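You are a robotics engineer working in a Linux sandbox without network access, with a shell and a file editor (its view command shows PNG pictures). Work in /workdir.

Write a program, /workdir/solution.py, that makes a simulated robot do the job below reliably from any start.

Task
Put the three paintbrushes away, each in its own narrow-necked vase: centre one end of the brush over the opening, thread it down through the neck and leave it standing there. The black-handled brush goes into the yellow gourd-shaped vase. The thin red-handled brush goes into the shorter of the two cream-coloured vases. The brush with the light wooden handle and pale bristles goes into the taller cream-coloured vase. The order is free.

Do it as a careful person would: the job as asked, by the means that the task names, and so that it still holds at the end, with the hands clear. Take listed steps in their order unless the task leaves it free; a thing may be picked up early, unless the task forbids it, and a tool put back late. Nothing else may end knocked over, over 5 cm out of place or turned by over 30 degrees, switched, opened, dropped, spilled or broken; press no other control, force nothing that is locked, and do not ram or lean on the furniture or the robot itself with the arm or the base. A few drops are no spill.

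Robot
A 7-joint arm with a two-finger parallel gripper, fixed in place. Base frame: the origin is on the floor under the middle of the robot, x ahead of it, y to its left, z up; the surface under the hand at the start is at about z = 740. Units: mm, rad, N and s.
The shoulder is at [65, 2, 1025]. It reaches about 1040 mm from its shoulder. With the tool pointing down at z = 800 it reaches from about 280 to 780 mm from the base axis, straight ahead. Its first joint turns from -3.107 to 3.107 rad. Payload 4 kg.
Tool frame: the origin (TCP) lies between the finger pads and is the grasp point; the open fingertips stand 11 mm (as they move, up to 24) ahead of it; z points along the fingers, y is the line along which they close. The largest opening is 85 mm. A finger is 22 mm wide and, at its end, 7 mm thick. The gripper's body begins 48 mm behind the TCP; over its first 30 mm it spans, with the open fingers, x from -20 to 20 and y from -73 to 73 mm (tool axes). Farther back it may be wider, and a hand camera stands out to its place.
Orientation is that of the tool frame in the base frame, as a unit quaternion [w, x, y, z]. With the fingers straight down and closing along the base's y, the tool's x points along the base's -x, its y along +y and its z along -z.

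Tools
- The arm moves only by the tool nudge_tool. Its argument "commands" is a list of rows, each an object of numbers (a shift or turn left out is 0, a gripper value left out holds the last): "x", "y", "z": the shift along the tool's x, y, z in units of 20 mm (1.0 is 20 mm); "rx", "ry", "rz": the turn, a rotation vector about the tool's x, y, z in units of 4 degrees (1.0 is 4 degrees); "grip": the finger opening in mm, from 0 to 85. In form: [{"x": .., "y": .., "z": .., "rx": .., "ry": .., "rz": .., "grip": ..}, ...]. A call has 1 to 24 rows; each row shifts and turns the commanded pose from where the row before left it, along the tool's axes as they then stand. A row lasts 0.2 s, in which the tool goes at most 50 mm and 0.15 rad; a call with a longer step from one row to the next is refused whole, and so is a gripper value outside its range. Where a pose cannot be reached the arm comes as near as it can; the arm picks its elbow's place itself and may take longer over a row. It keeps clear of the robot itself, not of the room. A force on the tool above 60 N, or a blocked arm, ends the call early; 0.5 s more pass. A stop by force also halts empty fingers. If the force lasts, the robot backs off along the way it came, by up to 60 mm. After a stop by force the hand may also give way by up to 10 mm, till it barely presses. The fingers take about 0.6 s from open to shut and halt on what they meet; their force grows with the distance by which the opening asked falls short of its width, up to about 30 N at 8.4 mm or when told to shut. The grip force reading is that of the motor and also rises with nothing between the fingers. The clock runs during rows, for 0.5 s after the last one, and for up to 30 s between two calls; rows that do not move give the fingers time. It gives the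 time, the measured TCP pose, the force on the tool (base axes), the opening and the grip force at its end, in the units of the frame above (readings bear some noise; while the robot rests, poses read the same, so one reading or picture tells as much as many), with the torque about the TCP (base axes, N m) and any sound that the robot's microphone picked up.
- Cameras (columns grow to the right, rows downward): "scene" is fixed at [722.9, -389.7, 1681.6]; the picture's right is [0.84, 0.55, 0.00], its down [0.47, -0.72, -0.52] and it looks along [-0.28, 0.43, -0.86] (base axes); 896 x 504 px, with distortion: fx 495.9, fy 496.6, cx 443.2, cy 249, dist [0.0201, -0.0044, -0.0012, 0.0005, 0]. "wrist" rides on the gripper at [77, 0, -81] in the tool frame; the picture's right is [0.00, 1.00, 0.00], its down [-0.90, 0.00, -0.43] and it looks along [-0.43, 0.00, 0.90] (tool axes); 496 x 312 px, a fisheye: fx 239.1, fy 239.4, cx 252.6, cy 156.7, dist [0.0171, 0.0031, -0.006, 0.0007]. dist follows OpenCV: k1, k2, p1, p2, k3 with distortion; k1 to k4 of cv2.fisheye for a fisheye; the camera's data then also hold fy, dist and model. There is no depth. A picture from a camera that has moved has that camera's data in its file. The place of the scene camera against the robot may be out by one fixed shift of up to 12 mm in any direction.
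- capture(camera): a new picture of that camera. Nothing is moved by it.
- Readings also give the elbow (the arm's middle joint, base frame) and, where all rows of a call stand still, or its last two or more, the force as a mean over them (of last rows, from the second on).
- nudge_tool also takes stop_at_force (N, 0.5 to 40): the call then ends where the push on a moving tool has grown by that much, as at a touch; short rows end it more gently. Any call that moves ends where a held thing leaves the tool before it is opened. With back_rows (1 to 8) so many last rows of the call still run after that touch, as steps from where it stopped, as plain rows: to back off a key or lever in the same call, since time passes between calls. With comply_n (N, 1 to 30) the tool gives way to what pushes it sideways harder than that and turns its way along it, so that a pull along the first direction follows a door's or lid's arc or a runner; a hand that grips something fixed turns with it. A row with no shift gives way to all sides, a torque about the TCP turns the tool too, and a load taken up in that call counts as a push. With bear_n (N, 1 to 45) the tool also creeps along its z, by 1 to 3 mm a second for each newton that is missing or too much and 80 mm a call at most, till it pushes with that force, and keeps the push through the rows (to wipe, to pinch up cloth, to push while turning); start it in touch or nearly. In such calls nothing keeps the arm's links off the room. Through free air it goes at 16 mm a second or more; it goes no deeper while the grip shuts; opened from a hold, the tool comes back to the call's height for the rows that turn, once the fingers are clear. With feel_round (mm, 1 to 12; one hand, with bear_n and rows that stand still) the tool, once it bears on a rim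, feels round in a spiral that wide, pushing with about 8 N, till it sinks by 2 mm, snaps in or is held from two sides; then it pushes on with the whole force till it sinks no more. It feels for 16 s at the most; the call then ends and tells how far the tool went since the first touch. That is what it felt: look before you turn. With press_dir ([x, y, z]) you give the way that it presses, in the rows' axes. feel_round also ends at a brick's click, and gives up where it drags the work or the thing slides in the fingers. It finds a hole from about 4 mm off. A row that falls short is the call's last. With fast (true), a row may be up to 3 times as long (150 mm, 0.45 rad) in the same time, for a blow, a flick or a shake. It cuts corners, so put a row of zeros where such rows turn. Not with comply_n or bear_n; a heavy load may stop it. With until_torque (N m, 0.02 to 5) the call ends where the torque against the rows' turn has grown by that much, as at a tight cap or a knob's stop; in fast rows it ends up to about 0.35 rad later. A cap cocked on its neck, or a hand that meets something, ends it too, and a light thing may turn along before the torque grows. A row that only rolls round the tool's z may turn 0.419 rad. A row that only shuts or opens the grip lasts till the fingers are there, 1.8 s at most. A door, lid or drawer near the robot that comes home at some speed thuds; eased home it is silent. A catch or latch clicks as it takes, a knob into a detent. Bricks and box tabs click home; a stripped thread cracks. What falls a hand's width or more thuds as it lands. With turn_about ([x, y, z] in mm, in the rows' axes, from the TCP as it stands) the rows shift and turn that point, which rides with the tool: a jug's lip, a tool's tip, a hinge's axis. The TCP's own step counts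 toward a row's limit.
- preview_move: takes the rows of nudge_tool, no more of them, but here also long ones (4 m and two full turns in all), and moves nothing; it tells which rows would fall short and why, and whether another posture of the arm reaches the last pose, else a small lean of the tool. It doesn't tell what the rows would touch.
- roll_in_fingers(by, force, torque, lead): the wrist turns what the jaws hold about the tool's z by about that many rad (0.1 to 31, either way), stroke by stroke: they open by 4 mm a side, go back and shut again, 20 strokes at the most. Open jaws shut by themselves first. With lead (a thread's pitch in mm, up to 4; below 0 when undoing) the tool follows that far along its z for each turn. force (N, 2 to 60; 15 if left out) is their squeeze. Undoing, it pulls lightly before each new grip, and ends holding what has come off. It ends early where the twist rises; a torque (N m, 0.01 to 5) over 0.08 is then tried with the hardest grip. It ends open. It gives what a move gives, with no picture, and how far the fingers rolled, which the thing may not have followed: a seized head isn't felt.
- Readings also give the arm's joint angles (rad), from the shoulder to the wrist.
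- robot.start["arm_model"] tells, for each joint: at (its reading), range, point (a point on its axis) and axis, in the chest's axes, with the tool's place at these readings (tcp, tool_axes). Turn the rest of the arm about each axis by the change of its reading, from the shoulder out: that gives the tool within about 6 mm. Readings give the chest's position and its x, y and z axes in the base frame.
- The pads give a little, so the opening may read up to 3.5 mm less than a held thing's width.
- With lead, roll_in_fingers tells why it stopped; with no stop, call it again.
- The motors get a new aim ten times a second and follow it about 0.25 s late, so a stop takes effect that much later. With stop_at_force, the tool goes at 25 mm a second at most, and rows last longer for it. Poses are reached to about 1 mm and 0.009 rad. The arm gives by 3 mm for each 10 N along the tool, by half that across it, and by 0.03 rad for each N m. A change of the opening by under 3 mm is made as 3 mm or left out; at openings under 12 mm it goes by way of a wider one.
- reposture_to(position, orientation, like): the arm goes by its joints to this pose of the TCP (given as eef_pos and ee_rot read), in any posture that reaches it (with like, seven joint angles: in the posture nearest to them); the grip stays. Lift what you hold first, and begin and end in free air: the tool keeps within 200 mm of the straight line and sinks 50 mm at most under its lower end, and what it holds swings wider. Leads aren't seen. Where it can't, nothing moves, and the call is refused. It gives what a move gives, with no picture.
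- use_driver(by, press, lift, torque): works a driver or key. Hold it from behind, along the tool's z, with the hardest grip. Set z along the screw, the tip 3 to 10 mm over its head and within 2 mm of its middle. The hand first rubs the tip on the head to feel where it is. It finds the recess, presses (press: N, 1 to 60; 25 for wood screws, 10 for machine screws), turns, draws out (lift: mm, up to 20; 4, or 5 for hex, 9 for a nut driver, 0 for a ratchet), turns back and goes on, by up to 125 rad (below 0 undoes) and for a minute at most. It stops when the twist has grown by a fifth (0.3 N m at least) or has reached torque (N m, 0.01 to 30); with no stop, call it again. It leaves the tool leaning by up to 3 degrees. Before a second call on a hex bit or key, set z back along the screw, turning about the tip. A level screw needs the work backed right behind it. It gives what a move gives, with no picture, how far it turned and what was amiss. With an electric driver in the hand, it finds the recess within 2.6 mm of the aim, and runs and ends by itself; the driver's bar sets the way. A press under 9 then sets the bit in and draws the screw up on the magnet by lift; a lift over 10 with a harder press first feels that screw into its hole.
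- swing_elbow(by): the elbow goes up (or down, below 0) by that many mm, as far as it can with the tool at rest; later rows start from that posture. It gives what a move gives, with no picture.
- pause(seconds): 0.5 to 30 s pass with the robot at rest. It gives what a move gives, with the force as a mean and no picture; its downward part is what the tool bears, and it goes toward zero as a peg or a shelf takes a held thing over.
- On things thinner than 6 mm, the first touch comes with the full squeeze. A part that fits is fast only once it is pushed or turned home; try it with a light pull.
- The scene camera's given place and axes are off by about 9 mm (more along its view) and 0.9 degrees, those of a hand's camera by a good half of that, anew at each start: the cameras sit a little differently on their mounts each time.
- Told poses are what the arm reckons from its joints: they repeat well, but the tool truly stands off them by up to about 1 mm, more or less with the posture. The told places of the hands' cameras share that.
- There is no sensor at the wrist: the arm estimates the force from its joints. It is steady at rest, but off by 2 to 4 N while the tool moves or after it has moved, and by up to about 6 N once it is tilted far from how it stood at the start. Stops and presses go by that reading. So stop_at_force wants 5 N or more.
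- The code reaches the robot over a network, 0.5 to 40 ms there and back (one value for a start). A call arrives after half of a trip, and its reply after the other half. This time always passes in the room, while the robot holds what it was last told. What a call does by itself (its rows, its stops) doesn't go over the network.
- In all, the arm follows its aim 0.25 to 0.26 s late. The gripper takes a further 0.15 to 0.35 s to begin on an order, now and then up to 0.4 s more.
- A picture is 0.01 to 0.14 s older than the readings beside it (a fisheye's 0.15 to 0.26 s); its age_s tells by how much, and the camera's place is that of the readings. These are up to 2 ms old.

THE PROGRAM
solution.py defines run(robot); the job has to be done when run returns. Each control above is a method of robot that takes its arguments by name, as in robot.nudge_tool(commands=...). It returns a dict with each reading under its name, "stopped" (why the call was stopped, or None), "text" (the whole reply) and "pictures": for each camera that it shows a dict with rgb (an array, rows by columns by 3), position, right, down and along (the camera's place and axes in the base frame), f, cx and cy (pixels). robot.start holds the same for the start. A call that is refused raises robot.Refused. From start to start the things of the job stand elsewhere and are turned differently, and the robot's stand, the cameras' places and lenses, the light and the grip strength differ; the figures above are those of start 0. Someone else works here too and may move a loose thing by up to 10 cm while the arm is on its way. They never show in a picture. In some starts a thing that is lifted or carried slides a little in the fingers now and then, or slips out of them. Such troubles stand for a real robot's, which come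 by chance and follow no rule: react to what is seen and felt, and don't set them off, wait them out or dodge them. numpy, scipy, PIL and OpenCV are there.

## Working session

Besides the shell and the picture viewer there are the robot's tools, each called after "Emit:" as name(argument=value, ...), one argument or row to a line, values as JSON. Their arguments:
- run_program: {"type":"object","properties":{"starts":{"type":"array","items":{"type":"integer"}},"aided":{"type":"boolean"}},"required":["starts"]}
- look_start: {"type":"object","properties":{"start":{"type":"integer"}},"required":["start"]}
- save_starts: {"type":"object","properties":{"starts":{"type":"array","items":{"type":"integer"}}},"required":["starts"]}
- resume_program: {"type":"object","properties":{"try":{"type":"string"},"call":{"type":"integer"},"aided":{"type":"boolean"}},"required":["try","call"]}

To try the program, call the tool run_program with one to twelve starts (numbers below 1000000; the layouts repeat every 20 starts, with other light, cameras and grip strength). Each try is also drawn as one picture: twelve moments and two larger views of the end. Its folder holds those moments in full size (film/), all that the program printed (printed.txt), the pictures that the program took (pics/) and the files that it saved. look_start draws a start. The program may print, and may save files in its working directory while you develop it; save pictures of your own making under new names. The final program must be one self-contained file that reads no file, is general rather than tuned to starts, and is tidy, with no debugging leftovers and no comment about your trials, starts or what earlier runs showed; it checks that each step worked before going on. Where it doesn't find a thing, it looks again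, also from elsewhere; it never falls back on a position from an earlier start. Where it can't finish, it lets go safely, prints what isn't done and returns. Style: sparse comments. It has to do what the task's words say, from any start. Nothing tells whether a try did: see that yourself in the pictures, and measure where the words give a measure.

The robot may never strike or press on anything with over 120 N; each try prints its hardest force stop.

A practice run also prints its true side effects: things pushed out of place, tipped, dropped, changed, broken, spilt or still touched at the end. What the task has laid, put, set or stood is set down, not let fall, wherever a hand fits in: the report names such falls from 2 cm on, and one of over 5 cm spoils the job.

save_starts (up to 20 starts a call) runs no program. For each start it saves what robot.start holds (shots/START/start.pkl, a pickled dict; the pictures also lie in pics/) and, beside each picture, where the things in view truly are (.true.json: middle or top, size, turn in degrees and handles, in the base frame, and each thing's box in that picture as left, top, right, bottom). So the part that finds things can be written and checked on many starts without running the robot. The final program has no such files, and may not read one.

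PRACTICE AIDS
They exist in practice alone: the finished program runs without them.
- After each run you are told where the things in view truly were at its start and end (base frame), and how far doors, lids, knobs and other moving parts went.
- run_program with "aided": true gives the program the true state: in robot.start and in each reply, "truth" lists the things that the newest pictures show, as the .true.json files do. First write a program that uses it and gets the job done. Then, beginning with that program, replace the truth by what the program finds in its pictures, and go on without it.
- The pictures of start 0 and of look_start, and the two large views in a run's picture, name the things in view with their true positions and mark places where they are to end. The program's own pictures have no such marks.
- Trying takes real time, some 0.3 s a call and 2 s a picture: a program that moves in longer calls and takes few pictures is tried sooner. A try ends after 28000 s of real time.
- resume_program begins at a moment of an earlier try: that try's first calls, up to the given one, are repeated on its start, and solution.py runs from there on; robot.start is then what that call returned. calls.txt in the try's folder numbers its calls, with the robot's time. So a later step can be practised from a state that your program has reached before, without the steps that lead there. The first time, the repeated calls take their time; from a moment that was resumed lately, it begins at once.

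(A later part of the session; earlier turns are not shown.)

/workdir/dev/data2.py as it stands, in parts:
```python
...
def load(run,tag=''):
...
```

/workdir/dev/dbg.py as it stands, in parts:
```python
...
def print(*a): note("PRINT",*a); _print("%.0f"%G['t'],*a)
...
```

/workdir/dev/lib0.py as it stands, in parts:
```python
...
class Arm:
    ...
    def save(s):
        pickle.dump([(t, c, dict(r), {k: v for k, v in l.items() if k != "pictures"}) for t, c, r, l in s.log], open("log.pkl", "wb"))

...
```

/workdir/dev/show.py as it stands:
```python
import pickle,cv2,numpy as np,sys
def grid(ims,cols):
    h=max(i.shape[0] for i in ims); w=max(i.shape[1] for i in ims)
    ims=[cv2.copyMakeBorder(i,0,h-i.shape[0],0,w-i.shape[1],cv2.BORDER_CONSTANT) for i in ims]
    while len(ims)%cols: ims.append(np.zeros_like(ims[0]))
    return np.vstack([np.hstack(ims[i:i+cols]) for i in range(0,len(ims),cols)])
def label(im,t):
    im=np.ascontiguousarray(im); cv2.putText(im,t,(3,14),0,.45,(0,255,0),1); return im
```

View /workdir/dev/miss.png

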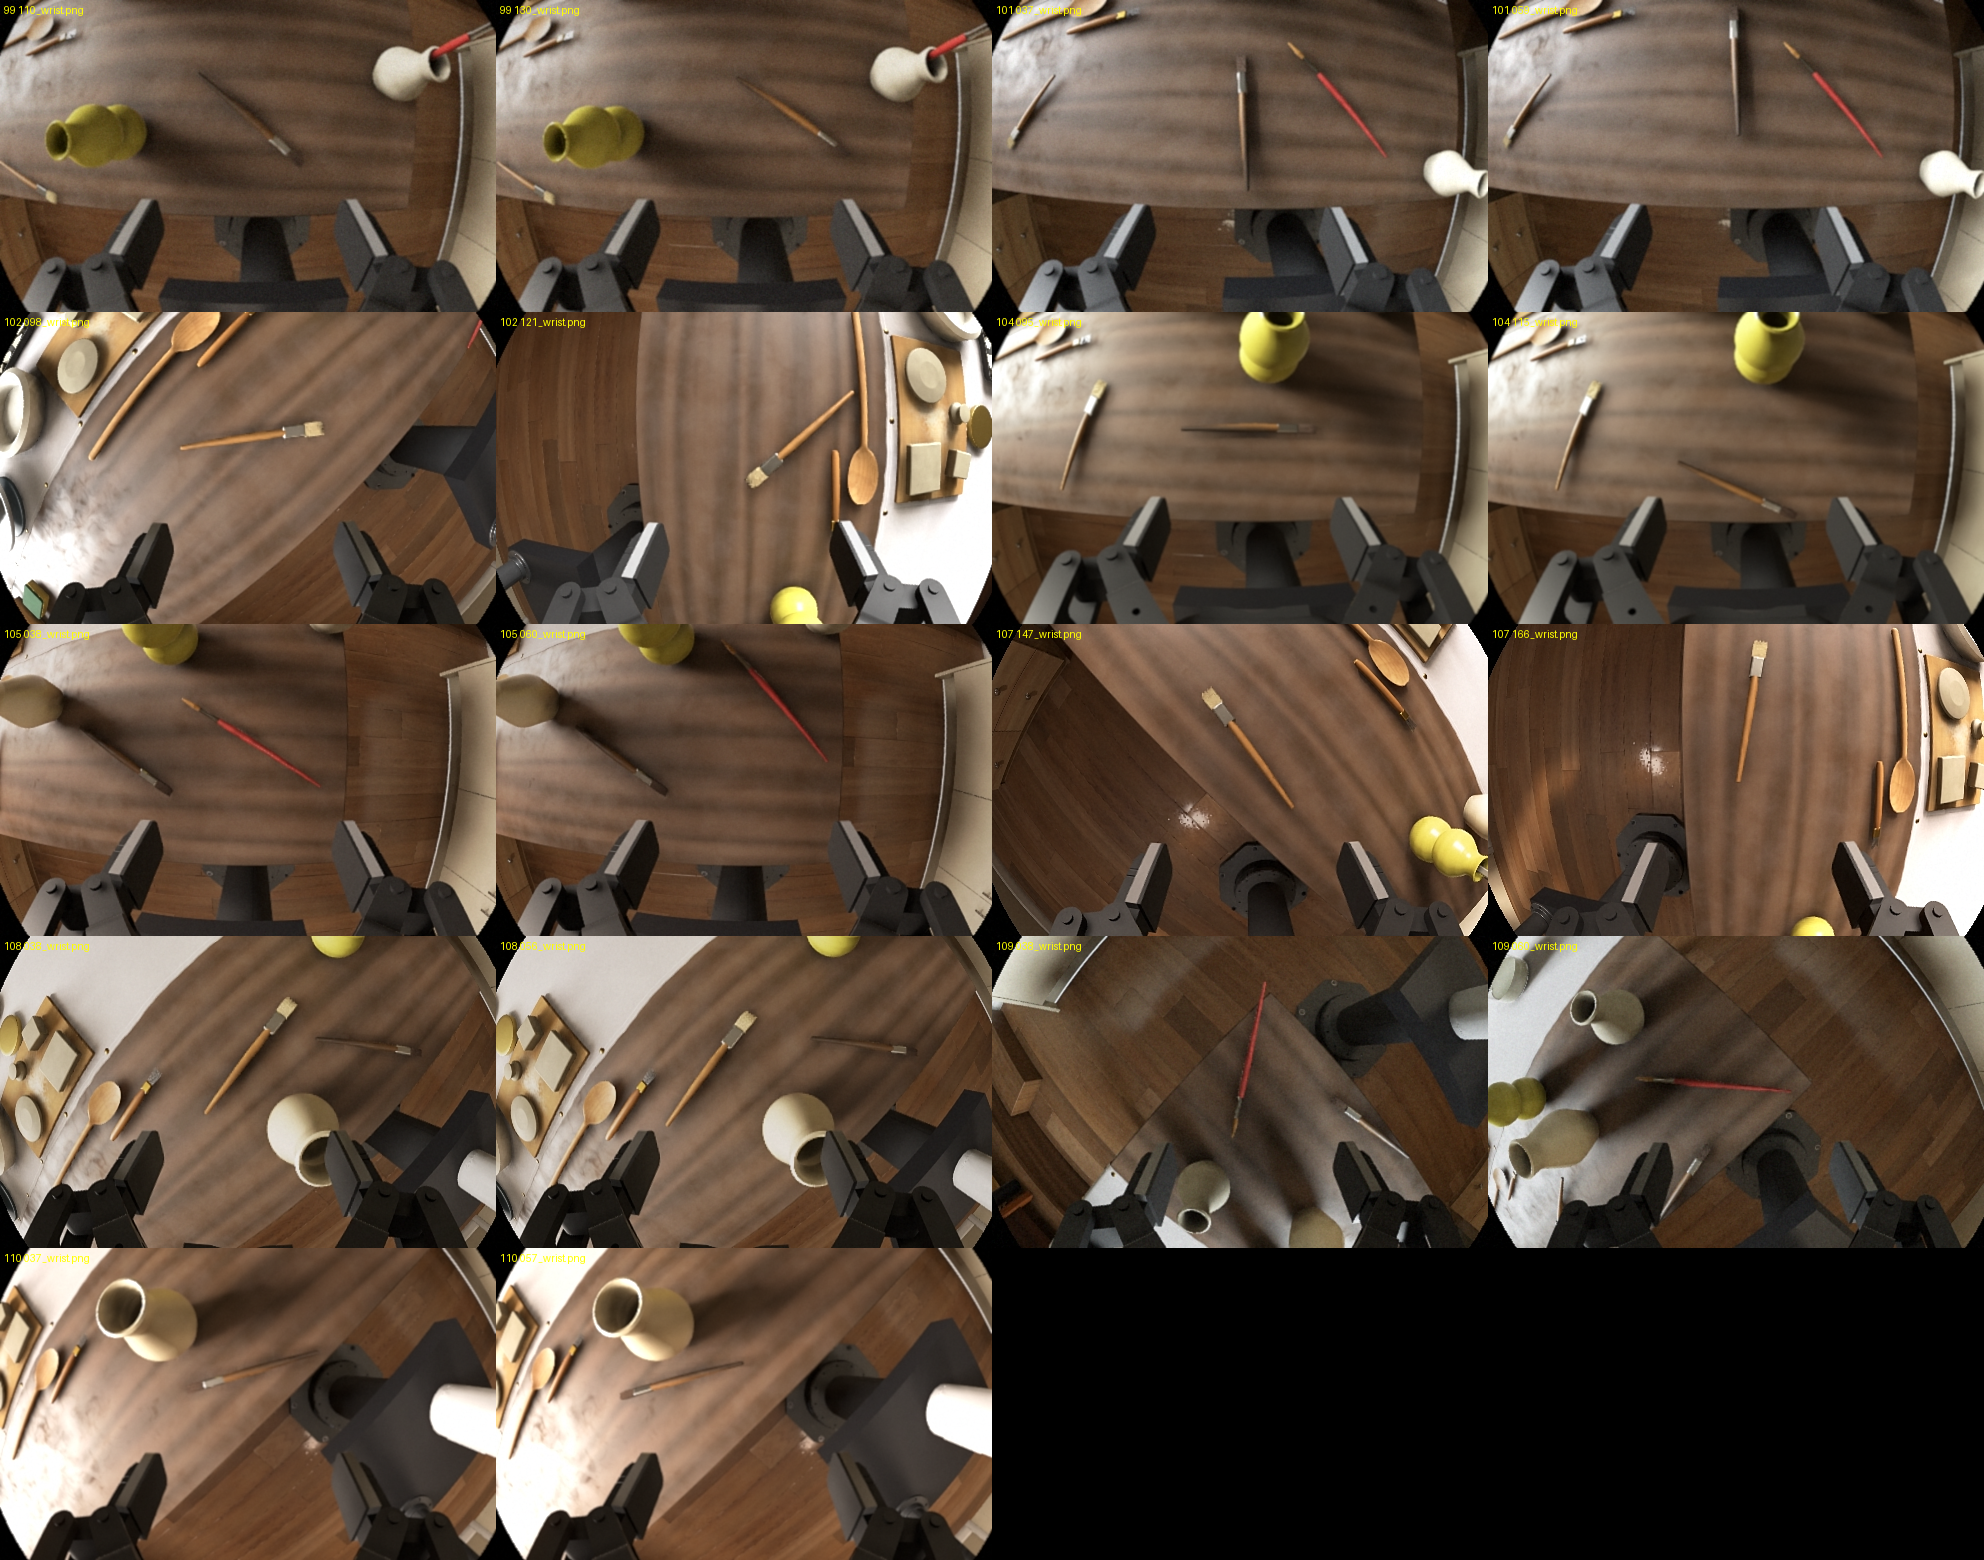

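Emit:
run_program(
  starts=[111,112,113,114,115,116,117,118,119,120,121,122],
)

```text
start 111: the program ran to its end; ended at 280 s after 175 calls; force stops 0; side effects: none; picture: runs/017_start111/film.png
truly, at the start (base frame, mm): black engobe brush middle [529.0, 67.0, 746.0], turned 170.0 degrees; gourd vase middle [688.0, 5.0, 815.0], turned 155.0 degrees; slatted pine stand middle [2027.0, -815.0, 617.0], turned -90.0 degrees; art brush middle [350.0, -92.0, 744.0], turned 81.0 degrees; bone-dry bud vase middle [522.0, -70.0, 797.0], turned -153.0 degrees; slip brush middle [520.0, 296.0, 746.0], turned -177.0 degrees; oatmeal glazed vase middle [547.0, 219.0, 815.0], turned 91.0 degrees
truly, at the end (base frame, mm): black engobe brush middle [686.0, 0.0, 841.0], turned -93.0 degrees; gourd vase middle [688.0, 5.0, 815.0], turned 155.0 degrees; slatted pine stand middle [2027.0, -815.0, 617.0], turned -90.0 degrees; art brush middle [521.0, -82.0, 858.0], turned -94.0 degrees; bone-dry bud vase middle [522.0, -70.0, 797.0], turned -153.0 degrees; slip brush middle [547.0, 209.0, 846.0], turned -82.0 degrees; oatmeal glazed vase middle [547.0, 219.0, 815.0], turned 91.0 degrees

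start 112: the program ran to its end; ended at 288 s after 173 calls; force stops 0; side effects: none; picture: runs/017_start112/film.png
truly, at the start (base frame, mm): black engobe brush middle [423.0, 270.0, 746.0], turned 105.0 degrees; gourd vase middle [534.0, 42.0, 815.0], turned 49.0 degrees; slatted pine stand middle [2027.0, -815.0, 617.0], turned -90.0 degrees; art brush middle [411.0, -167.0, 744.0], turned 158.0 degrees; bone-dry bud vase middle [618.0, -131.0, 797.0], turned 38.0 degrees; slip brush middle [353.0, 231.0, 746.0], turned 81.0 degrees; oatmeal glazed vase middle [604.0, 233.0, 815.0], turned 26.0 degrees
truly, at the end (base frame, mm): black engobe brush middle [537.0, 40.0, 840.0], turned -41.0 degrees; gourd vase middle [534.0, 42.0, 815.0], turned 49.0 degrees; art brush middle [608.0, -135.0, 855.0], turned -163.0 degrees; bone-dry bud vase middle [618.0, -131.0, 797.0], turned 38.0 degrees; slip brush middle [604.0, 225.0, 846.0], turned -99.0 degrees; oatmeal glazed vase middle [604.0, 233.0, 815.0], turned 26.0 degrees; slip jar middle [879.0, 33.0, 806.0], turned -92.0 degrees

start 113: the program ran to its end; ended at 302 s after 191 calls; force stops 0; side effects: none; picture: runs/017_start113/film.png
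truly, at the start (base frame, mm): black engobe brush middle [402.0, 75.0, 746.0], turned 40.0 degrees; gourd vase middle [619.0, 101.0, 815.0], turned -68.0 degrees; slatted pine stand middle [2027.0, -815.0, 617.0], turned -90.0 degrees; art brush middle [487.0, -182.0, 744.0], turned -178.0 degrees; bone-dry bud vase middle [699.0, -54.0, 798.0], turned -123.0 degrees; slip brush middle [404.0, 276.0, 746.0], turned -21.0 degrees; oatmeal glazed vase middle [582.0, 231.0, 815.0], turned -148.0 degrees
truly, at the end (base frame, mm): black engobe brush middle [620.0, 97.0, 840.0], turned -71.0 degrees; gourd vase middle [619.0, 101.0, 815.0], turned -68.0 degrees; slatted pine stand middle [2027.0, -815.0, 617.0], turned -90.0 degrees; art brush middle [687.0, -58.0, 858.0], turned -168.0 degrees; bone-dry bud vase middle [699.0, -54.0, 798.0], turned -123.0 degrees; slip brush middle [589.0, 224.0, 846.0], turned -50.0 degrees; oatmeal glazed vase middle [582.0, 231.0, 815.0], turned -148.0 degrees; slip jar middle [879.0, 33.0, 806.0], turned -92.0 degrees

start 114: the program ran to its end; ended at 292 s after 188 calls; force stops 0; side effects: none; picture: runs/017_start114/film.png
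truly, at the start (base frame, mm): black engobe brush middle [557.0, 281.0, 746.0], turned 90.0 degrees; gourd vase middle [664.0, 100.0, 815.0], turned 139.0 degrees; slatted pine stand middle [2027.0, -765.0, 617.0], turned -90.0 degrees; art brush middle [417.0, 6.0, 744.0], turned -154.0 degrees; bone-dry bud vase middle [451.0, -121.0, 797.0], turned 156.0 degrees; slip brush middle [482.0, 509.0, 746.0], turned -160.0 degrees; oatmeal glazed vase middle [638.0, 228.0, 815.0], turned -78.0 degrees
truly, at the end (base frame, mm): black engobe brush middle [667.0, 97.0, 840.0], turned -60.0 degrees; gourd vase middle [664.0, 100.0, 815.0], turned 139.0 degrees; slatted pine stand middle [2027.0, -765.0, 617.0], turned -90.0 degrees; art brush middle [440.0, -120.0, 858.0], turned -173.0 degrees; bone-dry bud vase middle [451.0, -121.0, 797.0], turned 156.0 degrees; slip brush middle [636.0, 220.0, 846.0], turned -118.0 degrees; oatmeal glazed vase middle [638.0, 228.0, 815.0], turned -78.0 degrees; wire scoring tool middle [623.0, 459.0, 746.0], turned -86.0 degrees; large clay slab middle [778.0, 505.0, 756.0], turned -85.0 degrees; wooden spoon middle [662.0, 600.0, 747.0], turned -89.0 degrees
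red brush: the fingers did not shut on it

start 115: the program ran to its end; ended at 309 s after 195 calls; force stops 0; side effects: none; picture: runs/017_start115/film.png
truly, at the start (base frame, mm): black engobe brush middle [402.0, 173.0, 746.0], turned -105.0 degrees; gourd vase middle [633.0, 133.0, 815.0], turned 79.0 degrees; slatted pine stand middle [2027.0, -815.0, 617.0], turned -90.0 degrees; art brush middle [469.0, -75.0, 744.0], turned 0.0 degrees; bone-dry bud vase middle [556.0, 13.0, 797.0], turned -126.0 degrees; slip brush middle [468.0, 457.0, 746.0], turned 110.0 degrees; oatmeal glazed vase middle [534.0, 210.0, 815.0], turned -89.0 degrees
truly, at the end (base frame, mm): black engobe brush middle [630.0, 138.0, 840.0], turned 133.0 degrees; gourd vase middle [633.0, 133.0, 815.0], turned 79.0 degrees; art brush middle [557.0, 1.0, 858.0], turned -87.0 degrees; bone-dry bud vase middle [556.0, 13.0, 797.0], turned -126.0 degrees; slip brush middle [527.0, 217.0, 846.0], turned 146.0 degrees; oatmeal glazed vase middle [534.0, 210.0, 815.0], turned -89.0 degrees; wire scoring tool middle [623.0, 409.0, 746.0], turned -86.0 degrees; wooden spoon middle [662.0, 550.0, 747.0], turned -89.0 degrees

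start 116: the program ran to its end; ended at 235 s after 163 calls; force stops 0; side effects: none; picture: runs/017_start116/film.png
truly, at the start (base frame, mm): black engobe brush middle [440.0, 281.0, 746.0], turned -116.0 degrees; gourd vase middle [494.0, -68.0, 815.0], turned 65.0 degrees; slatted pine stand middle [2027.0, -865.0, 617.0], turned -90.0 degrees; art brush middle [357.0, -170.0, 744.0], turned 76.0 degrees; bone-dry bud vase middle [625.0, 45.0, 797.0], turned 152.0 degrees; slip brush middle [557.0, 311.0, 746.0], turned -78.0 degrees; oatmeal glazed vase middle [488.0, 129.0, 815.0], turned 10.0 degrees
truly, at the end (base frame, mm): black engobe brush middle [494.0, -63.0, 840.0], turned 89.0 degrees; gourd vase middle [494.0, -68.0, 815.0], turned 65.0 degrees; slatted pine stand middle [2027.0, -865.0, 617.0], turned -90.0 degrees; art brush middle [625.0, 33.0, 857.0], turned -96.0 degrees; bone-dry bud vase middle [625.0, 45.0, 797.0], turned 152.0 degrees; slip brush middle [484.0, 137.0, 846.0], turned 113.0 degrees; oatmeal glazed vase middle [488.0, 129.0, 815.0], turned 10.0 degrees; wire scoring tool middle [623.0, 359.0, 746.0], turned -86.0 degrees; large clay slab middle [778.0, 405.0, 756.0], turned -85.0 degrees

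start 117: the program ran to its end; ended at 258 s after 169 calls; force stops 0; side effects: none; picture: runs/017_start117/film.png
truly, at the start (base frame, mm): black engobe brush middle [351.0, 131.0, 746.0], turned 97.0 degrees; gourd vase middle [598.0, 130.0, 815.0], turned -15.0 degrees; slatted pine stand middle [2027.0, -815.0, 617.0], turned -90.0 degrees; art brush middle [600.0, -2.0, 744.0], turned 171.0 degrees; bone-dry bud vase middle [640.0, -174.0, 797.0], turned 159.0 degrees; slip brush middle [454.0, 377.0, 746.0], turned -92.0 degrees; oatmeal glazed vase middle [597.0, 267.0, 815.0], turned 65.0 degrees
truly, at the end (base frame, mm): black engobe brush middle [601.0, 134.0, 840.0], turned 56.0 degrees; gourd vase middle [598.0, 130.0, 815.0], turned -15.0 degrees; slatted pine stand middle [2027.0, -815.0, 617.0], turned -90.0 degrees; art brush middle [637.0, -163.0, 858.0], turned 102.0 degrees; bone-dry bud vase middle [640.0, -174.0, 797.0], turned 159.0 degrees; slip brush middle [591.0, 274.0, 846.0], turned 135.0 degrees; oatmeal glazed vase middle [597.0, 267.0, 815.0], turned 65.0 degrees; wire scoring tool middle [623.0, 409.0, 746.0], turned -86.0 degrees; large clay slab middle [778.0, 455.0, 756.0], turned -85.0 degrees; wooden spoon middle [662.0, 550.0, 747.0], turned -89.0 degrees

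start 118: the program ran to its end; ended at 1085 s after 674 calls; force stops 0; side effects: slip spoon tipped; slip spoon was pushed out of place; slip spoon was dropped, not set down; picture: runs/017_start118/film.png
truly, at the start (base frame, mm): black engobe brush middle [344.0, 112.0, 746.0], turned 137.0 degrees; gourd vase middle [619.0, 3.0, 815.0], turned 132.0 degrees; slatted pine stand middle [1977.0, -865.0, 617.0], turned -90.0 degrees; art brush middle [444.0, -74.0, 744.0], turned -17.0 degrees; bone-dry bud vase middle [406.0, -218.0, 797.0], turned -78.0 degrees; slip brush middle [359.0, 463.0, 746.0], turned -122.0 degrees; oatmeal glazed vase middle [523.0, 141.0, 815.0], turned 115.0 degrees
truly, at the end (base frame, mm): black engobe brush middle [618.0, -1.0, 840.0], turned -101.0 degrees; gourd vase middle [619.0, 3.0, 815.0], turned 132.0 degrees; slatted pine stand middle [1977.0, -865.0, 617.0], turned -90.0 degrees; art brush middle [399.0, -227.0, 855.0], turned -131.0 degrees; bone-dry bud vase middle [406.0, -218.0, 797.0], turned -78.0 degrees; slip brush middle [484.0, 528.0, 747.0], turned -123.0 degrees; oatmeal glazed vase middle [518.0, 139.0, 815.0], turned 118.0 degrees; wooden spoon middle [514.0, 12.0, 826.0], turned -90.0 degrees
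wooden brush: the fingers did not shut on it
wooden brush: it slipped out of the fingers
wooden brush: the fingers did not shut on it
wooden brush: it slipped out of the fingers
wooden brush: the fingers did not shut on it
wooden brush: the fingers did not shut on it
wooden brush: the fingers did not shut on it
wooden brush: the fingers met something above the table
wooden brush: the fingers met something above the table
wooden brush: the fingers did not shut on it
wooden brush: its tip does not show
wooden brush: the fingers did not shut on it
wooden brush: its tip does not show
wooden brush: it slipped out of the fingers
wooden brush: the fingers did not shut on it
wooden brush: it did not go down the neck

start 119: the program ran to its end; ended at 264 s after 167 calls; force stops 0; side effects: none; picture: runs/017_start119/film.png
truly, at the start (base frame, mm): black engobe brush middle [470.0, 48.0, 746.0], turned -131.0 degrees; gourd vase middle [456.0, 225.0, 815.0], turned 0.0 degrees; slatted pine stand middle [2027.0, -815.0, 617.0], turned -90.0 degrees; art brush middle [357.0, 92.0, 744.0], turned 98.0 degrees; bone-dry bud vase middle [537.0, -156.0, 797.0], turned 21.0 degrees; slip brush middle [375.0, 495.0, 746.0], turned -111.0 degrees; oatmeal glazed vase middle [703.0, 251.0, 815.0], turned 67.0 degrees
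truly, at the end (base frame, mm): black engobe brush middle [452.0, 229.0, 840.0], turned 131.0 degrees; gourd vase middle [456.0, 225.0, 815.0], turned 0.0 degrees; slatted pine stand middle [2027.0, -815.0, 617.0], turned -90.0 degrees; art brush middle [533.0, -168.0, 858.0], turned -106.0 degrees; bone-dry bud vase middle [537.0, -156.0, 797.0], turned 21.0 degrees; slip brush middle [705.0, 261.0, 846.0], turned 74.0 degrees; oatmeal glazed vase middle [703.0, 251.0, 815.0], turned 67.0 degrees; wire scoring tool middle [623.0, 409.0, 746.0], turned -86.0 degrees; wooden spoon middle [662.0, 550.0, 747.0], turned -89.0 degrees; large clay slab middle [778.0, 455.0, 756.0], turned -85.0 degrees

start 120: the program ran to its end; ended at 380 s after 238 calls; force stops 0; side effects: none; picture: runs/017_start120/film.png
truly, at the start (base frame, mm): black engobe brush middle [479.0, 369.0, 746.0], turned 70.0 degrees; gourd vase middle [633.0, 104.0, 815.0], turned -32.0 degrees; slatted pine stand middle [2077.0, -815.0, 617.0], turned -90.0 degrees; art brush middle [693.0, -97.0, 744.0], turned 43.0 degrees; bone-dry bud vase middle [528.0, -152.0, 797.0], turned 154.0 degrees; slip brush middle [566.0, 394.0, 746.0], turned 85.0 degrees; oatmeal glazed vase middle [663.0, 259.0, 815.0], turned 86.0 degrees
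truly, at the end (base frame, mm): black engobe brush middle [630.0, 106.0, 840.0], turned 145.0 degrees; gourd vase middle [633.0, 104.0, 815.0], turned -32.0 degrees; slatted pine stand middle [2077.0, -815.0, 617.0], turned -90.0 degrees; art brush middle [524.0, -163.0, 858.0], turned -107.0 degrees; bone-dry bud vase middle [528.0, -152.0, 797.0], turned 154.0 degrees; slip brush middle [666.0, 251.0, 846.0], turned -73.0 degrees; oatmeal glazed vase middle [663.0, 259.0, 815.0], turned 86.0 degrees; wire scoring tool middle [673.0, 409.0, 746.0], turned -86.0 degrees
truly, parts that move: right table drawer slides from 0 (shut) to 320 (open) mm: 0 at the start, 0 to 0 on the way, 0 at the end

start 121: the program ran to its end; ended at 307 s after 191 calls; force stops 0; side effects: none; picture: runs/017_start121/film.png
truly, at the start (base frame, mm): black engobe brush middle [455.0, 180.0, 746.0], turned 3.0 degrees; gourd vase middle [705.0, -5.0, 815.0], turned -154.0 degrees; slatted pine stand middle [2027.0, -815.0, 617.0], turned -90.0 degrees; art brush middle [488.0, 40.0, 744.0], turned 45.0 degrees; bone-dry bud vase middle [388.0, -152.0, 797.0], turned 88.0 degrees; slip brush middle [486.0, 576.0, 746.0], turned 127.0 degrees; oatmeal glazed vase middle [707.0, 274.0, 815.0], turned -145.0 degrees
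truly, at the end (base frame, mm): black engobe brush middle [701.0, -1.0, 841.0], turned 124.0 degrees; gourd vase middle [705.0, -5.0, 815.0], turned -154.0 degrees; art brush middle [396.0, -160.0, 858.0], turned -42.0 degrees; bone-dry bud vase middle [388.0, -152.0, 797.0], turned 88.0 degrees; slip brush middle [699.0, 275.0, 846.0], turned -157.0 degrees; oatmeal glazed vase middle [707.0, 274.0, 815.0], turned -145.0 degrees; wire scoring tool middle [623.0, 409.0, 746.0], turned -86.0 degrees; wooden spoon middle [662.0, 550.0, 747.0], turned -89.0 degrees; large clay slab middle [778.0, 455.0, 756.0], turned -85.0 degrees

start 122: the program ran to its end; ended at 312 s after 190 calls; force stops 0; side effects: none; picture: runs/017_start122/film.png
truly, at the start (base frame, mm): black engobe brush middle [473.0, 279.0, 746.0], turned -168.0 degrees; gourd vase middle [566.0, 181.0, 815.0], turned -46.0 degrees; slatted pine stand middle [2027.0, -865.0, 617.0], turned -90.0 degrees; art brush middle [341.0, -98.0, 744.0], turned -86.0 degrees; bone-dry bud vase middle [642.0, -209.0, 797.0], turned 121.0 degrees; slip brush middle [496.0, 449.0, 746.0], turned -128.0 degrees; oatmeal glazed vase middle [518.0, 66.0, 815.0], turned 172.0 degrees
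truly, at the end (base frame, mm): black engobe brush middle [568.0, 177.0, 840.0], turned -100.0 degrees; gourd vase middle [566.0, 181.0, 815.0], turned -46.0 degrees; slatted pine stand middle [2027.0, -865.0, 617.0], turned -90.0 degrees; art brush middle [641.0, -197.0, 858.0], turned 97.0 degrees; bone-dry bud vase middle [642.0, -209.0, 797.0], turned 121.0 degrees; slip brush middle [522.0, 76.0, 846.0], turned 77.0 degrees; oatmeal glazed vase middle [518.0, 66.0, 815.0], turned 172.0 degrees; slip jar middle [879.0, -17.0, 806.0], turned -92.0 degrees
wooden brush: the fingers did not shut on it
```

View /workdir/runs/017_start118/film.png

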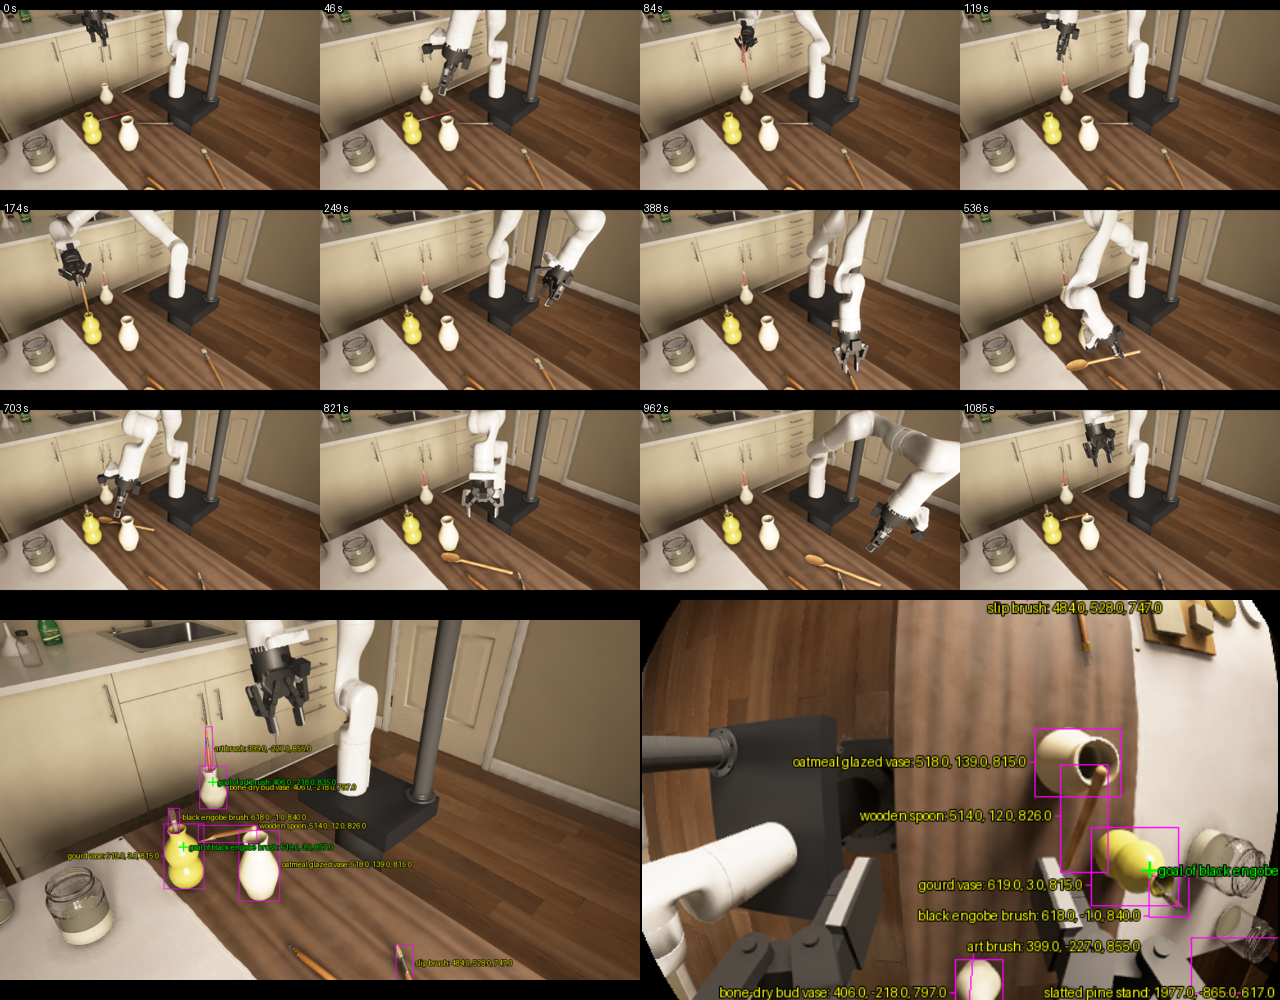

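```bash
cd /workdir/runs/017_start118; python - <<'E'
import glob,json
calls=[l.split() for l in open('calls.txt')]
caps=[c for c in calls if c[3]=='capture']
pics=sorted(glob.glob('pics/*_wrist.png'))[1:]
print(len(caps),len(pics))
for c,p in zip(caps,pics):
    j=json.load(open(p[:-3]+'json'))
    print(c[0],c[1],p[5:8],[int(v) for v in j['position']],end=' | ')
E
cat /workdir/dev/data2.py; cat /workdir/dev/dbg.py | head -70
```

```text
125 125
3 14.7 004 [470, -90, 1189] | 6 17.6 007 [470, 178, 1189] | 9 20.9 011 [469, 449, 1189] | 12 27.9 015 [559, 420, 1189] | 15 30.8 018 [560, 170, 1189] | 18 34.1 022 [559, -80, 1189] | 21 38.2 026 [600, -140, 1189] | 24 41.2 029 [579, 160, 1189] | 28 50.1 034 [501, -121, 1188] | 31 53.0 038 [442, -76, 1068] | 48 85.4 060 [306, -315, 1128] | 51 87.3 063 [329, -294, 1128] | 54 89.2 067 [349, -273, 1127] | 57 91.1 070 [371, -251, 1128] | 62 95.4 076 [356, -264, 1089] | 72 119.4 090 [501, -121, 1189] | 76 123.9 094 [618, 139, 1189] | 79 130.1 098 [339, 109, 1069] | 96 165.2 119 [582, -130, 1183] | 99 167.1 122 [590, -100, 1182] | 102 169.0 125 [598, -72, 1182] | 105 170.9 128 [605, -43, 1182] | 110 175.5 134 [599, -64, 1141] | 120 196.9 146 [618, 139, 1189] | 124 201.2 150 [522, 276, 1188] | 127 204.2 153 [355, 462, 1069] | 141 236.1 170 [618, 237, 1189] | 144 239.7 173 [356, 461, 1068] | 147 243.8 176 [355, 627, 1069] | 150 248.5 179 [239, 346, 1069] | 172 294.8 209 [426, 237, 1189] | 175 298.0 212 [431, 478, 1069] | 178 301.2 215 [314, 595, 1069] | 181 305.5 218 [548, 361, 1069] | 184 312.5 222 [470, -90, 1189] | 187 315.5 225 [470, 179, 1189] | 190 319.0 228 [470, 449, 1189] | 193 326.0 231 [560, 419, 1189] | 196 328.9 235 [559, 169, 1189] | 199 332.0 238 [560, -80, 1189] | 202 336.1 241 [599, -140, 1189] | 205 339.3 244 [579, 159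, 1189] | 208 344.2 247 [424, 521, 1070] | 222 373.0 263 [617, 238, 1189] | 225 376.2 266 [425, 520, 1069] | 243 406.6 285 [617, 237, 1189] | 246 409.9 289 [446, 469, 1069] | 249 415.9 292 [330, 586, 1069] | 252 419.2 295 [446, 304, 1069] | 266 447.1 310 [618, 237, 1188] | 269 452.9 313 [608, 544, 1069] | 272 456.5 317 [492, 660, 1069] | 275 460.8 320 [725, 427, 1069] | 289 493.1 335 [617, 238, 1189] | 292 496.0 338 [477, 518, 1069] | 295 500.3 341 [361, 634, 1069] | 298 504.0 344 [477, 352, 1069] | 311 530.2 358 [485, 40, 1189] | 320 547.2 368 [617, 237, 1189] | 323 550.4 371 [500, 289, 1069] | 339 588.2 388 [426, 237, 1190] | 342 591.0 391 [495, 288, 1069] | 345 594.6 394 [378, 406, 1069] | 348 597.9 398 [495, 124, 1069] | 359 619.8 409 [618, 238, 1189] | 362 622.9 412 [560, 234, 1069] | 365 626.9 415 [560, 398, 1069] | 368 631.0 419 [560, 69, 1069] | 379 652.9 430 [521, 276, 1189] | 382 655.7 433 [559, 234, 1069] | 395 679.0 447 [487, 164, 1190] | 404 695.8 456 [616, 237, 1189] | 407 699.8 459 [470, -9, 1069] | 410 703.7 463 [585, 106, 1069] | 413 708.0 466 [304, -10, 1069] | 430 747.0 484 [426, 237, 1189] | 433 751.3 487 [440, 40, 1069] | 448 780.9 503 [522, 3, 1188] | 451 782.8 506 [522, 33, 1189] | 454 784.7 509 [522, 63, 1189] | 457 786.6 512 [522, 93, 1188] | 461 790.5 516 [522, -4, 1182] | 464 792.4 519 [522, 24, 1182] | 467 794.3 522 [524, 54, 1182] | 470 796.2 525 [523, 84, 1182] | 474 801.7 529 [479, 176, 1189] | 483 818.8 538 [427, 238, 1189] | 486 821.5 542 [500, 319, 1069] | 500 847.5 556 [428, 238, 1189] | 503 850.2 559 [497, 314, 1069] | 518 879.6 575 [522, 5, 1189] | 521 881.5 578 [523, 34, 1189] | 524 883.6 581 [522, 63, 1189] | 527 885.5 584 [523, 95, 1189] | 534 894.8 591 [388, 142, 1189] | 537 896.9 594 [335, 141, 1209] | 540 900.4 597 [655, 9, 1209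] | 543 904.5 600 [482, 134, 1069] | 546 909.1 603 [365, 17, 1068] | 550 914.8 608 [647, 134, 1069] | 553 918.3 611 [469, -90, 1189] | 556 921.4 614 [469, 178, 1189] | 559 924.9 617 [470, 449, 1189] | 562 931.9 620 [559, 419, 1189] | 565 935.0 623 [559, 169, 1189] | 568 938.8 626 [560, -79, 1189] | 571 942.9 629 [600, -139, 1189] | 574 946.7 632 [580, 160, 1189] | 577 951.0 635 [392, 464, 1069] | 580 955.1 638 [392, 629, 1069] | 594 986.5 653 [423, 235, 1188] | 597 990.7 656 [394, 463, 1069] | 600 994.0 659 [277, 580, 1069] | 617 1026.8 677 [517, -7, 1182] | 620 1028.7 680 [516, 22, 1182] | 623 1030.7 683 [518, 52, 1182] | 626 1032.6 686 [518, 82, 1182] | 631 1036.9 691 [519, 58, 1139] | 640 1051.8 700 [382, 139, 1189] | 645 1057.5 705 [518, -11, 1178] | 648 1059.4 708 [519, 20, 1179] | 651 1061.3 711 [518, 49, 1178] | 654 1063.2 714 [518, 79, 1179] | 659 1067.6 720 [518, 63, 1142] | 670 1085.3 731 [383, 139, 1188] | import glob,os,pickle,time
from show import grid,label
np.set_printoptions(precision=2,suppress=True,linewidth=200)
def load(run,tag=''):
    out=[]
    for l in pickle.load(open(f'/workdir/runs/{run}/log2.pkl','rb')):
        if tag not in l['tag']: continue
        pic=dict(l['pic']); pic['rgb']=cv2.imdecode(pic['rgb'],1); h=None
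        if l['held']:
            h=Held.__new__(Held); h.__dict__.update(l['held']); h.grasp=Grasp(*h.grasp)
        v=View(pic,l['p'],l['R'],l['width'],l['mount'],h.spheres() if h else ()); v.rgb=pic['rgb']; v.held=h; v.l=l; v.tag=l['tag']; v.truth=l['truth']; out.append(v)
    return out
def runs(pat): return sorted(os.path.basename(os.path.dirname(p)) for p in glob.glob(f'/workdir/runs/{pat}/log2.pkl'))
def bgr(lab): return (np.clip(cv2.cvtColor(lab,cv2.COLOR_Lab2BGR),0,1)*255).astype(np.uint8)
def err(t,p):
    a=np.radians(t['yaw']); d=p[:2]-t['centre'][:2]; return np.array([d@heading(a)[:2],d@heading(a+np.pi/2)[:2],(np.degrees(p[2]-a)+180)%360-180])


import pickle, sys, traceback
NAMES={"black engobe brush":"black brush","slip brush":"wooden brush","art brush":"red brush","gourd vase":"gourd vase","bone-dry bud vase":"short cream vase","oatmeal glazed vase":"tall cream vase"}
np.set_printoptions(precision=1,suppress=True,linewidth=200)
_f=open("notes.txt","w"); _print=print; G=dict(t=0,T={},log=[],job=None)
def note(*a): _f.write("%6.1f "%G['t']+" ".join(map(str,a))+"\n"); _f.flush()
def print(*a): note("PRINT",*a); _print("%.0f"%G['t'],*a)
def _err(n,p):
    t=G['T'].get(n)
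    if t is None or p is None: return p
    if n in VASES: return p-t['centre'][:2]
    a=np.radians(t['yaw']); d=p[:2]-t['centre'][:2]; return np.array([d@heading(a)[:2],d@heading(a+np.pi/2)[:2],(np.degrees(p[2]-a)+180)%360-180])
class Spy:
    def __init__(s,r): s.r=r; s.start=r.start; s.Refused=r.Refused; s.see(r.start)
    def see(s,o):
        G['t']=o.get('time_s',G['t']); j=G['job']
        for t in o.get('truth',[]):
            n=NAMES.get(t['name'])
            if n:
                if n in G['T'] and np.abs(np.array(t['centre'])-G['T'][n]['centre']).max()>2.5 and not(j and j.held and j.held.name==n): note("moved",n,G['T'][n]['centre'],t['centre'],t['yaw'],t['tilt'])
                G['T'][n]=t
        if o.get('stopped'): note("stop",o['stopped'][:110],o.get('eef_pos'),o.get('contact_force'))
        G['last']=o
        return o
    def __getattr__(s,k):
        def f(**kw):
            try: return s.see(getattr(s.r,k)(**kw))
            except s.Refused as e: note("refused",k,str(e)[:150]); raise
        return f
def wrap(owner,name,after):
    f=owner[name] if isinstance(owner,dict) else getattr(owner,name)
    def g(*a,**k):
        r=f(*a,**k); after(r,*a,**k); return r
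    if isinstance(owner,dict): owner[name]=g
    else: setattr(owner,name,g)
def _pic(v,j):
    st=[f.name for f in traceback.extract_stack() if f.name in vars(Job)]
    pic=dict(G['last']['pictures']['wrist']); pic['rgb']=cv2.imencode('.png',pic['rgb'])[1]
    h=j.held
    G['log'].append(dict(tag='/'.join(st),pic=pic,p=v.p,R=v.R,width=v.width,truth=dict(G['T']),time=G['t'],mount=j.mount.copy(),tone=j.tone,vases=dict(j.vases),filled=set(j.filled),lying=dict(j.lying),name=G.get('name'),held=h and dict(name=h.name,grasp=tuple(h.grasp),pinch=h.pinch,way=h.way)))
wrap(Job,'picture',_pic)
wrap(Job,'note_vase',lambda r,j,n,xy:note("vase",n,xy,_err(n,xy)))
wrap(Job,'get_bearings',lambda r,j:note("mount",j.mount*[1,1,1,57,57,57]))
wrap(TableMap,'find',lambda r,m,n,l:r and note("find",n,m.seen.shape,"%.2f"%r[0][0],_err(n,r[0][1]),"next %.2f"%max([s for s,p in r if np.linalg.norm(p[:2]-r[0][1][:2])>40],default=0)))
def _spot(p,j,m,n):
    t=G['T'].get(n)
    if t and 735<t['centre'][2]<760:
        c=np.array([*t['centre'][:2],np.radians(t['yaw'])]); inside=np.all(c[:2]>m.corner) and np.all(c[:2]<m.corner+m.seen.shape)
        if inside and (p is None or np.abs(_err(n,p)).max()>10): note("MISFOUND",n,_err(n,p))
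wrap(Job,'spot',_spot)
wrap(Job,'hover',lambda r,j,n:note("hover",n,r and (r.along,r.side,round(np.degrees(r.lean))),j.arm.q))
wrap(Arm,'grip',lambda r,a,w:w==0 and note('shut',a.width))
wrap(Job,'pick',lambda r,j,n,g:note("picked",n,j.arm.width))
wrap(Job,'lay_down',lambda r,j:note("laid",j.lying))
def _tip(r,h,views):
    t=G['T'].get(h.name); s,w,clear=h.dbg; ang=lambda w:np.degrees(np.arcsin(w[2]))
    note("tip %.1f clear %.1f"%(s,clear),"angle %.1f was %.1f skew %.3f"%(ang(w),ang(h.way),w[1]),"true %.1f"%(ang(h.way)+t['tilt']-90) if t else '','HIDDEN' if r is None else '')
wrap(Held,'find_tip',_tip)
wrap(globals(),'mouth_shows',lambda r,v,n,xy:note("mouth",n,"%.2f"%mouth_shows.dbg))
wrap(globals(),'mouth_change',lambda r,n,a,b,xy:note("change",n,"%.2f"%r,mouth_change.dbg))
def _route(r,P,a,b,lee):
    if len(P.load) and r is not None:
        q=np.vstack([np.linspace(u,v,20) for u,v in zip([a]+r,r)]); p,R=P.forward(q)[:2]; c=p+R@P.load[:,:3].mean(0)
        note('route',lee,len(r),'from',c[0],'to',c[-1],'min',c.min(0)[:2],'max',c.max(0),'len %.0f'%np.linalg.norm(np.diff(c,axis=0),axis=1).sum())
wrap(Planner,'route',_route)
wrap(Job,'seek_vase',lambda r,j,n:note("sought",n))
wrap(Arm,'lower',lambda r,a,p,s,f:note("lower",r,a.p-p))
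_pa=Job.put_away
def _put(j,n):
```

```bash
cd /workdir/runs/017_start118; cat > /workdir/dev/sheet.py <<'E'
import sys,glob
from PIL import Image, ImageDraw
d=sys.argv[1]; ids=sys.argv[2:]
W=Image.new('RGB',(4*496,(len(ids)+3)//4*312))
for i,k in enumerate(ids):
    im=Image.open(f'/workdir/runs/{d}/pics/{int(k):03d}_wrist.png').convert('RGB'); ImageDraw.Draw(im).text((4,4),k,fill='yellow')
    W.paste(im,(i%4*496,i//4*312))
W.save('/workdir/dev/x.png')
E
python /workdir/dev/sheet.py 017_start118 153 173 176 179 212 215 247 266 289 292 295 313 317 320 338 344; sed -n 125,172p calls.txt | awk '{printf "%s:%s:%s ", $1,$2, substr($4,1,3)}'
```

```text
125:203.2:rep 126:204.2:pau 127:204.2:cap 128:212.1:rep 129:213.6:nud 130:214.9:nud 131:219.0:nud 132:220.5:nud 133:223.9:nud 134:224.6:nud 135:225.9:nud 136:227.2:nud 137:229.5:nud 138:231.0:nud 139:235.1:rep 140:236.1:pau 141:236.1:cap 142:238.7:rep 143:239.7:pau 144:239.7:cap 145:242.8:rep 146:243.8:pau 147:243.8:cap 148:247.5:rep 149:248.5:pau 150:248.5:cap 151:251.0:rep 152:252.4:rep 153:253.4:rep 154:258.5:rep 155:263.7:rep 156:265.2:nud 157:266.5:nud 158:270.6:nud 159:272.3:nud 160:275.5:nud 161:276.2:nud 162:277.3:nud 163:278.4:nud 164:279.1:nud 165:280.3:nud 166:281.6:nud 167:283.3:nud 168:284.8:nud 169:289.3:rep 170:293.8:rep 171:294.8:pau 172:294.8:cap 
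```

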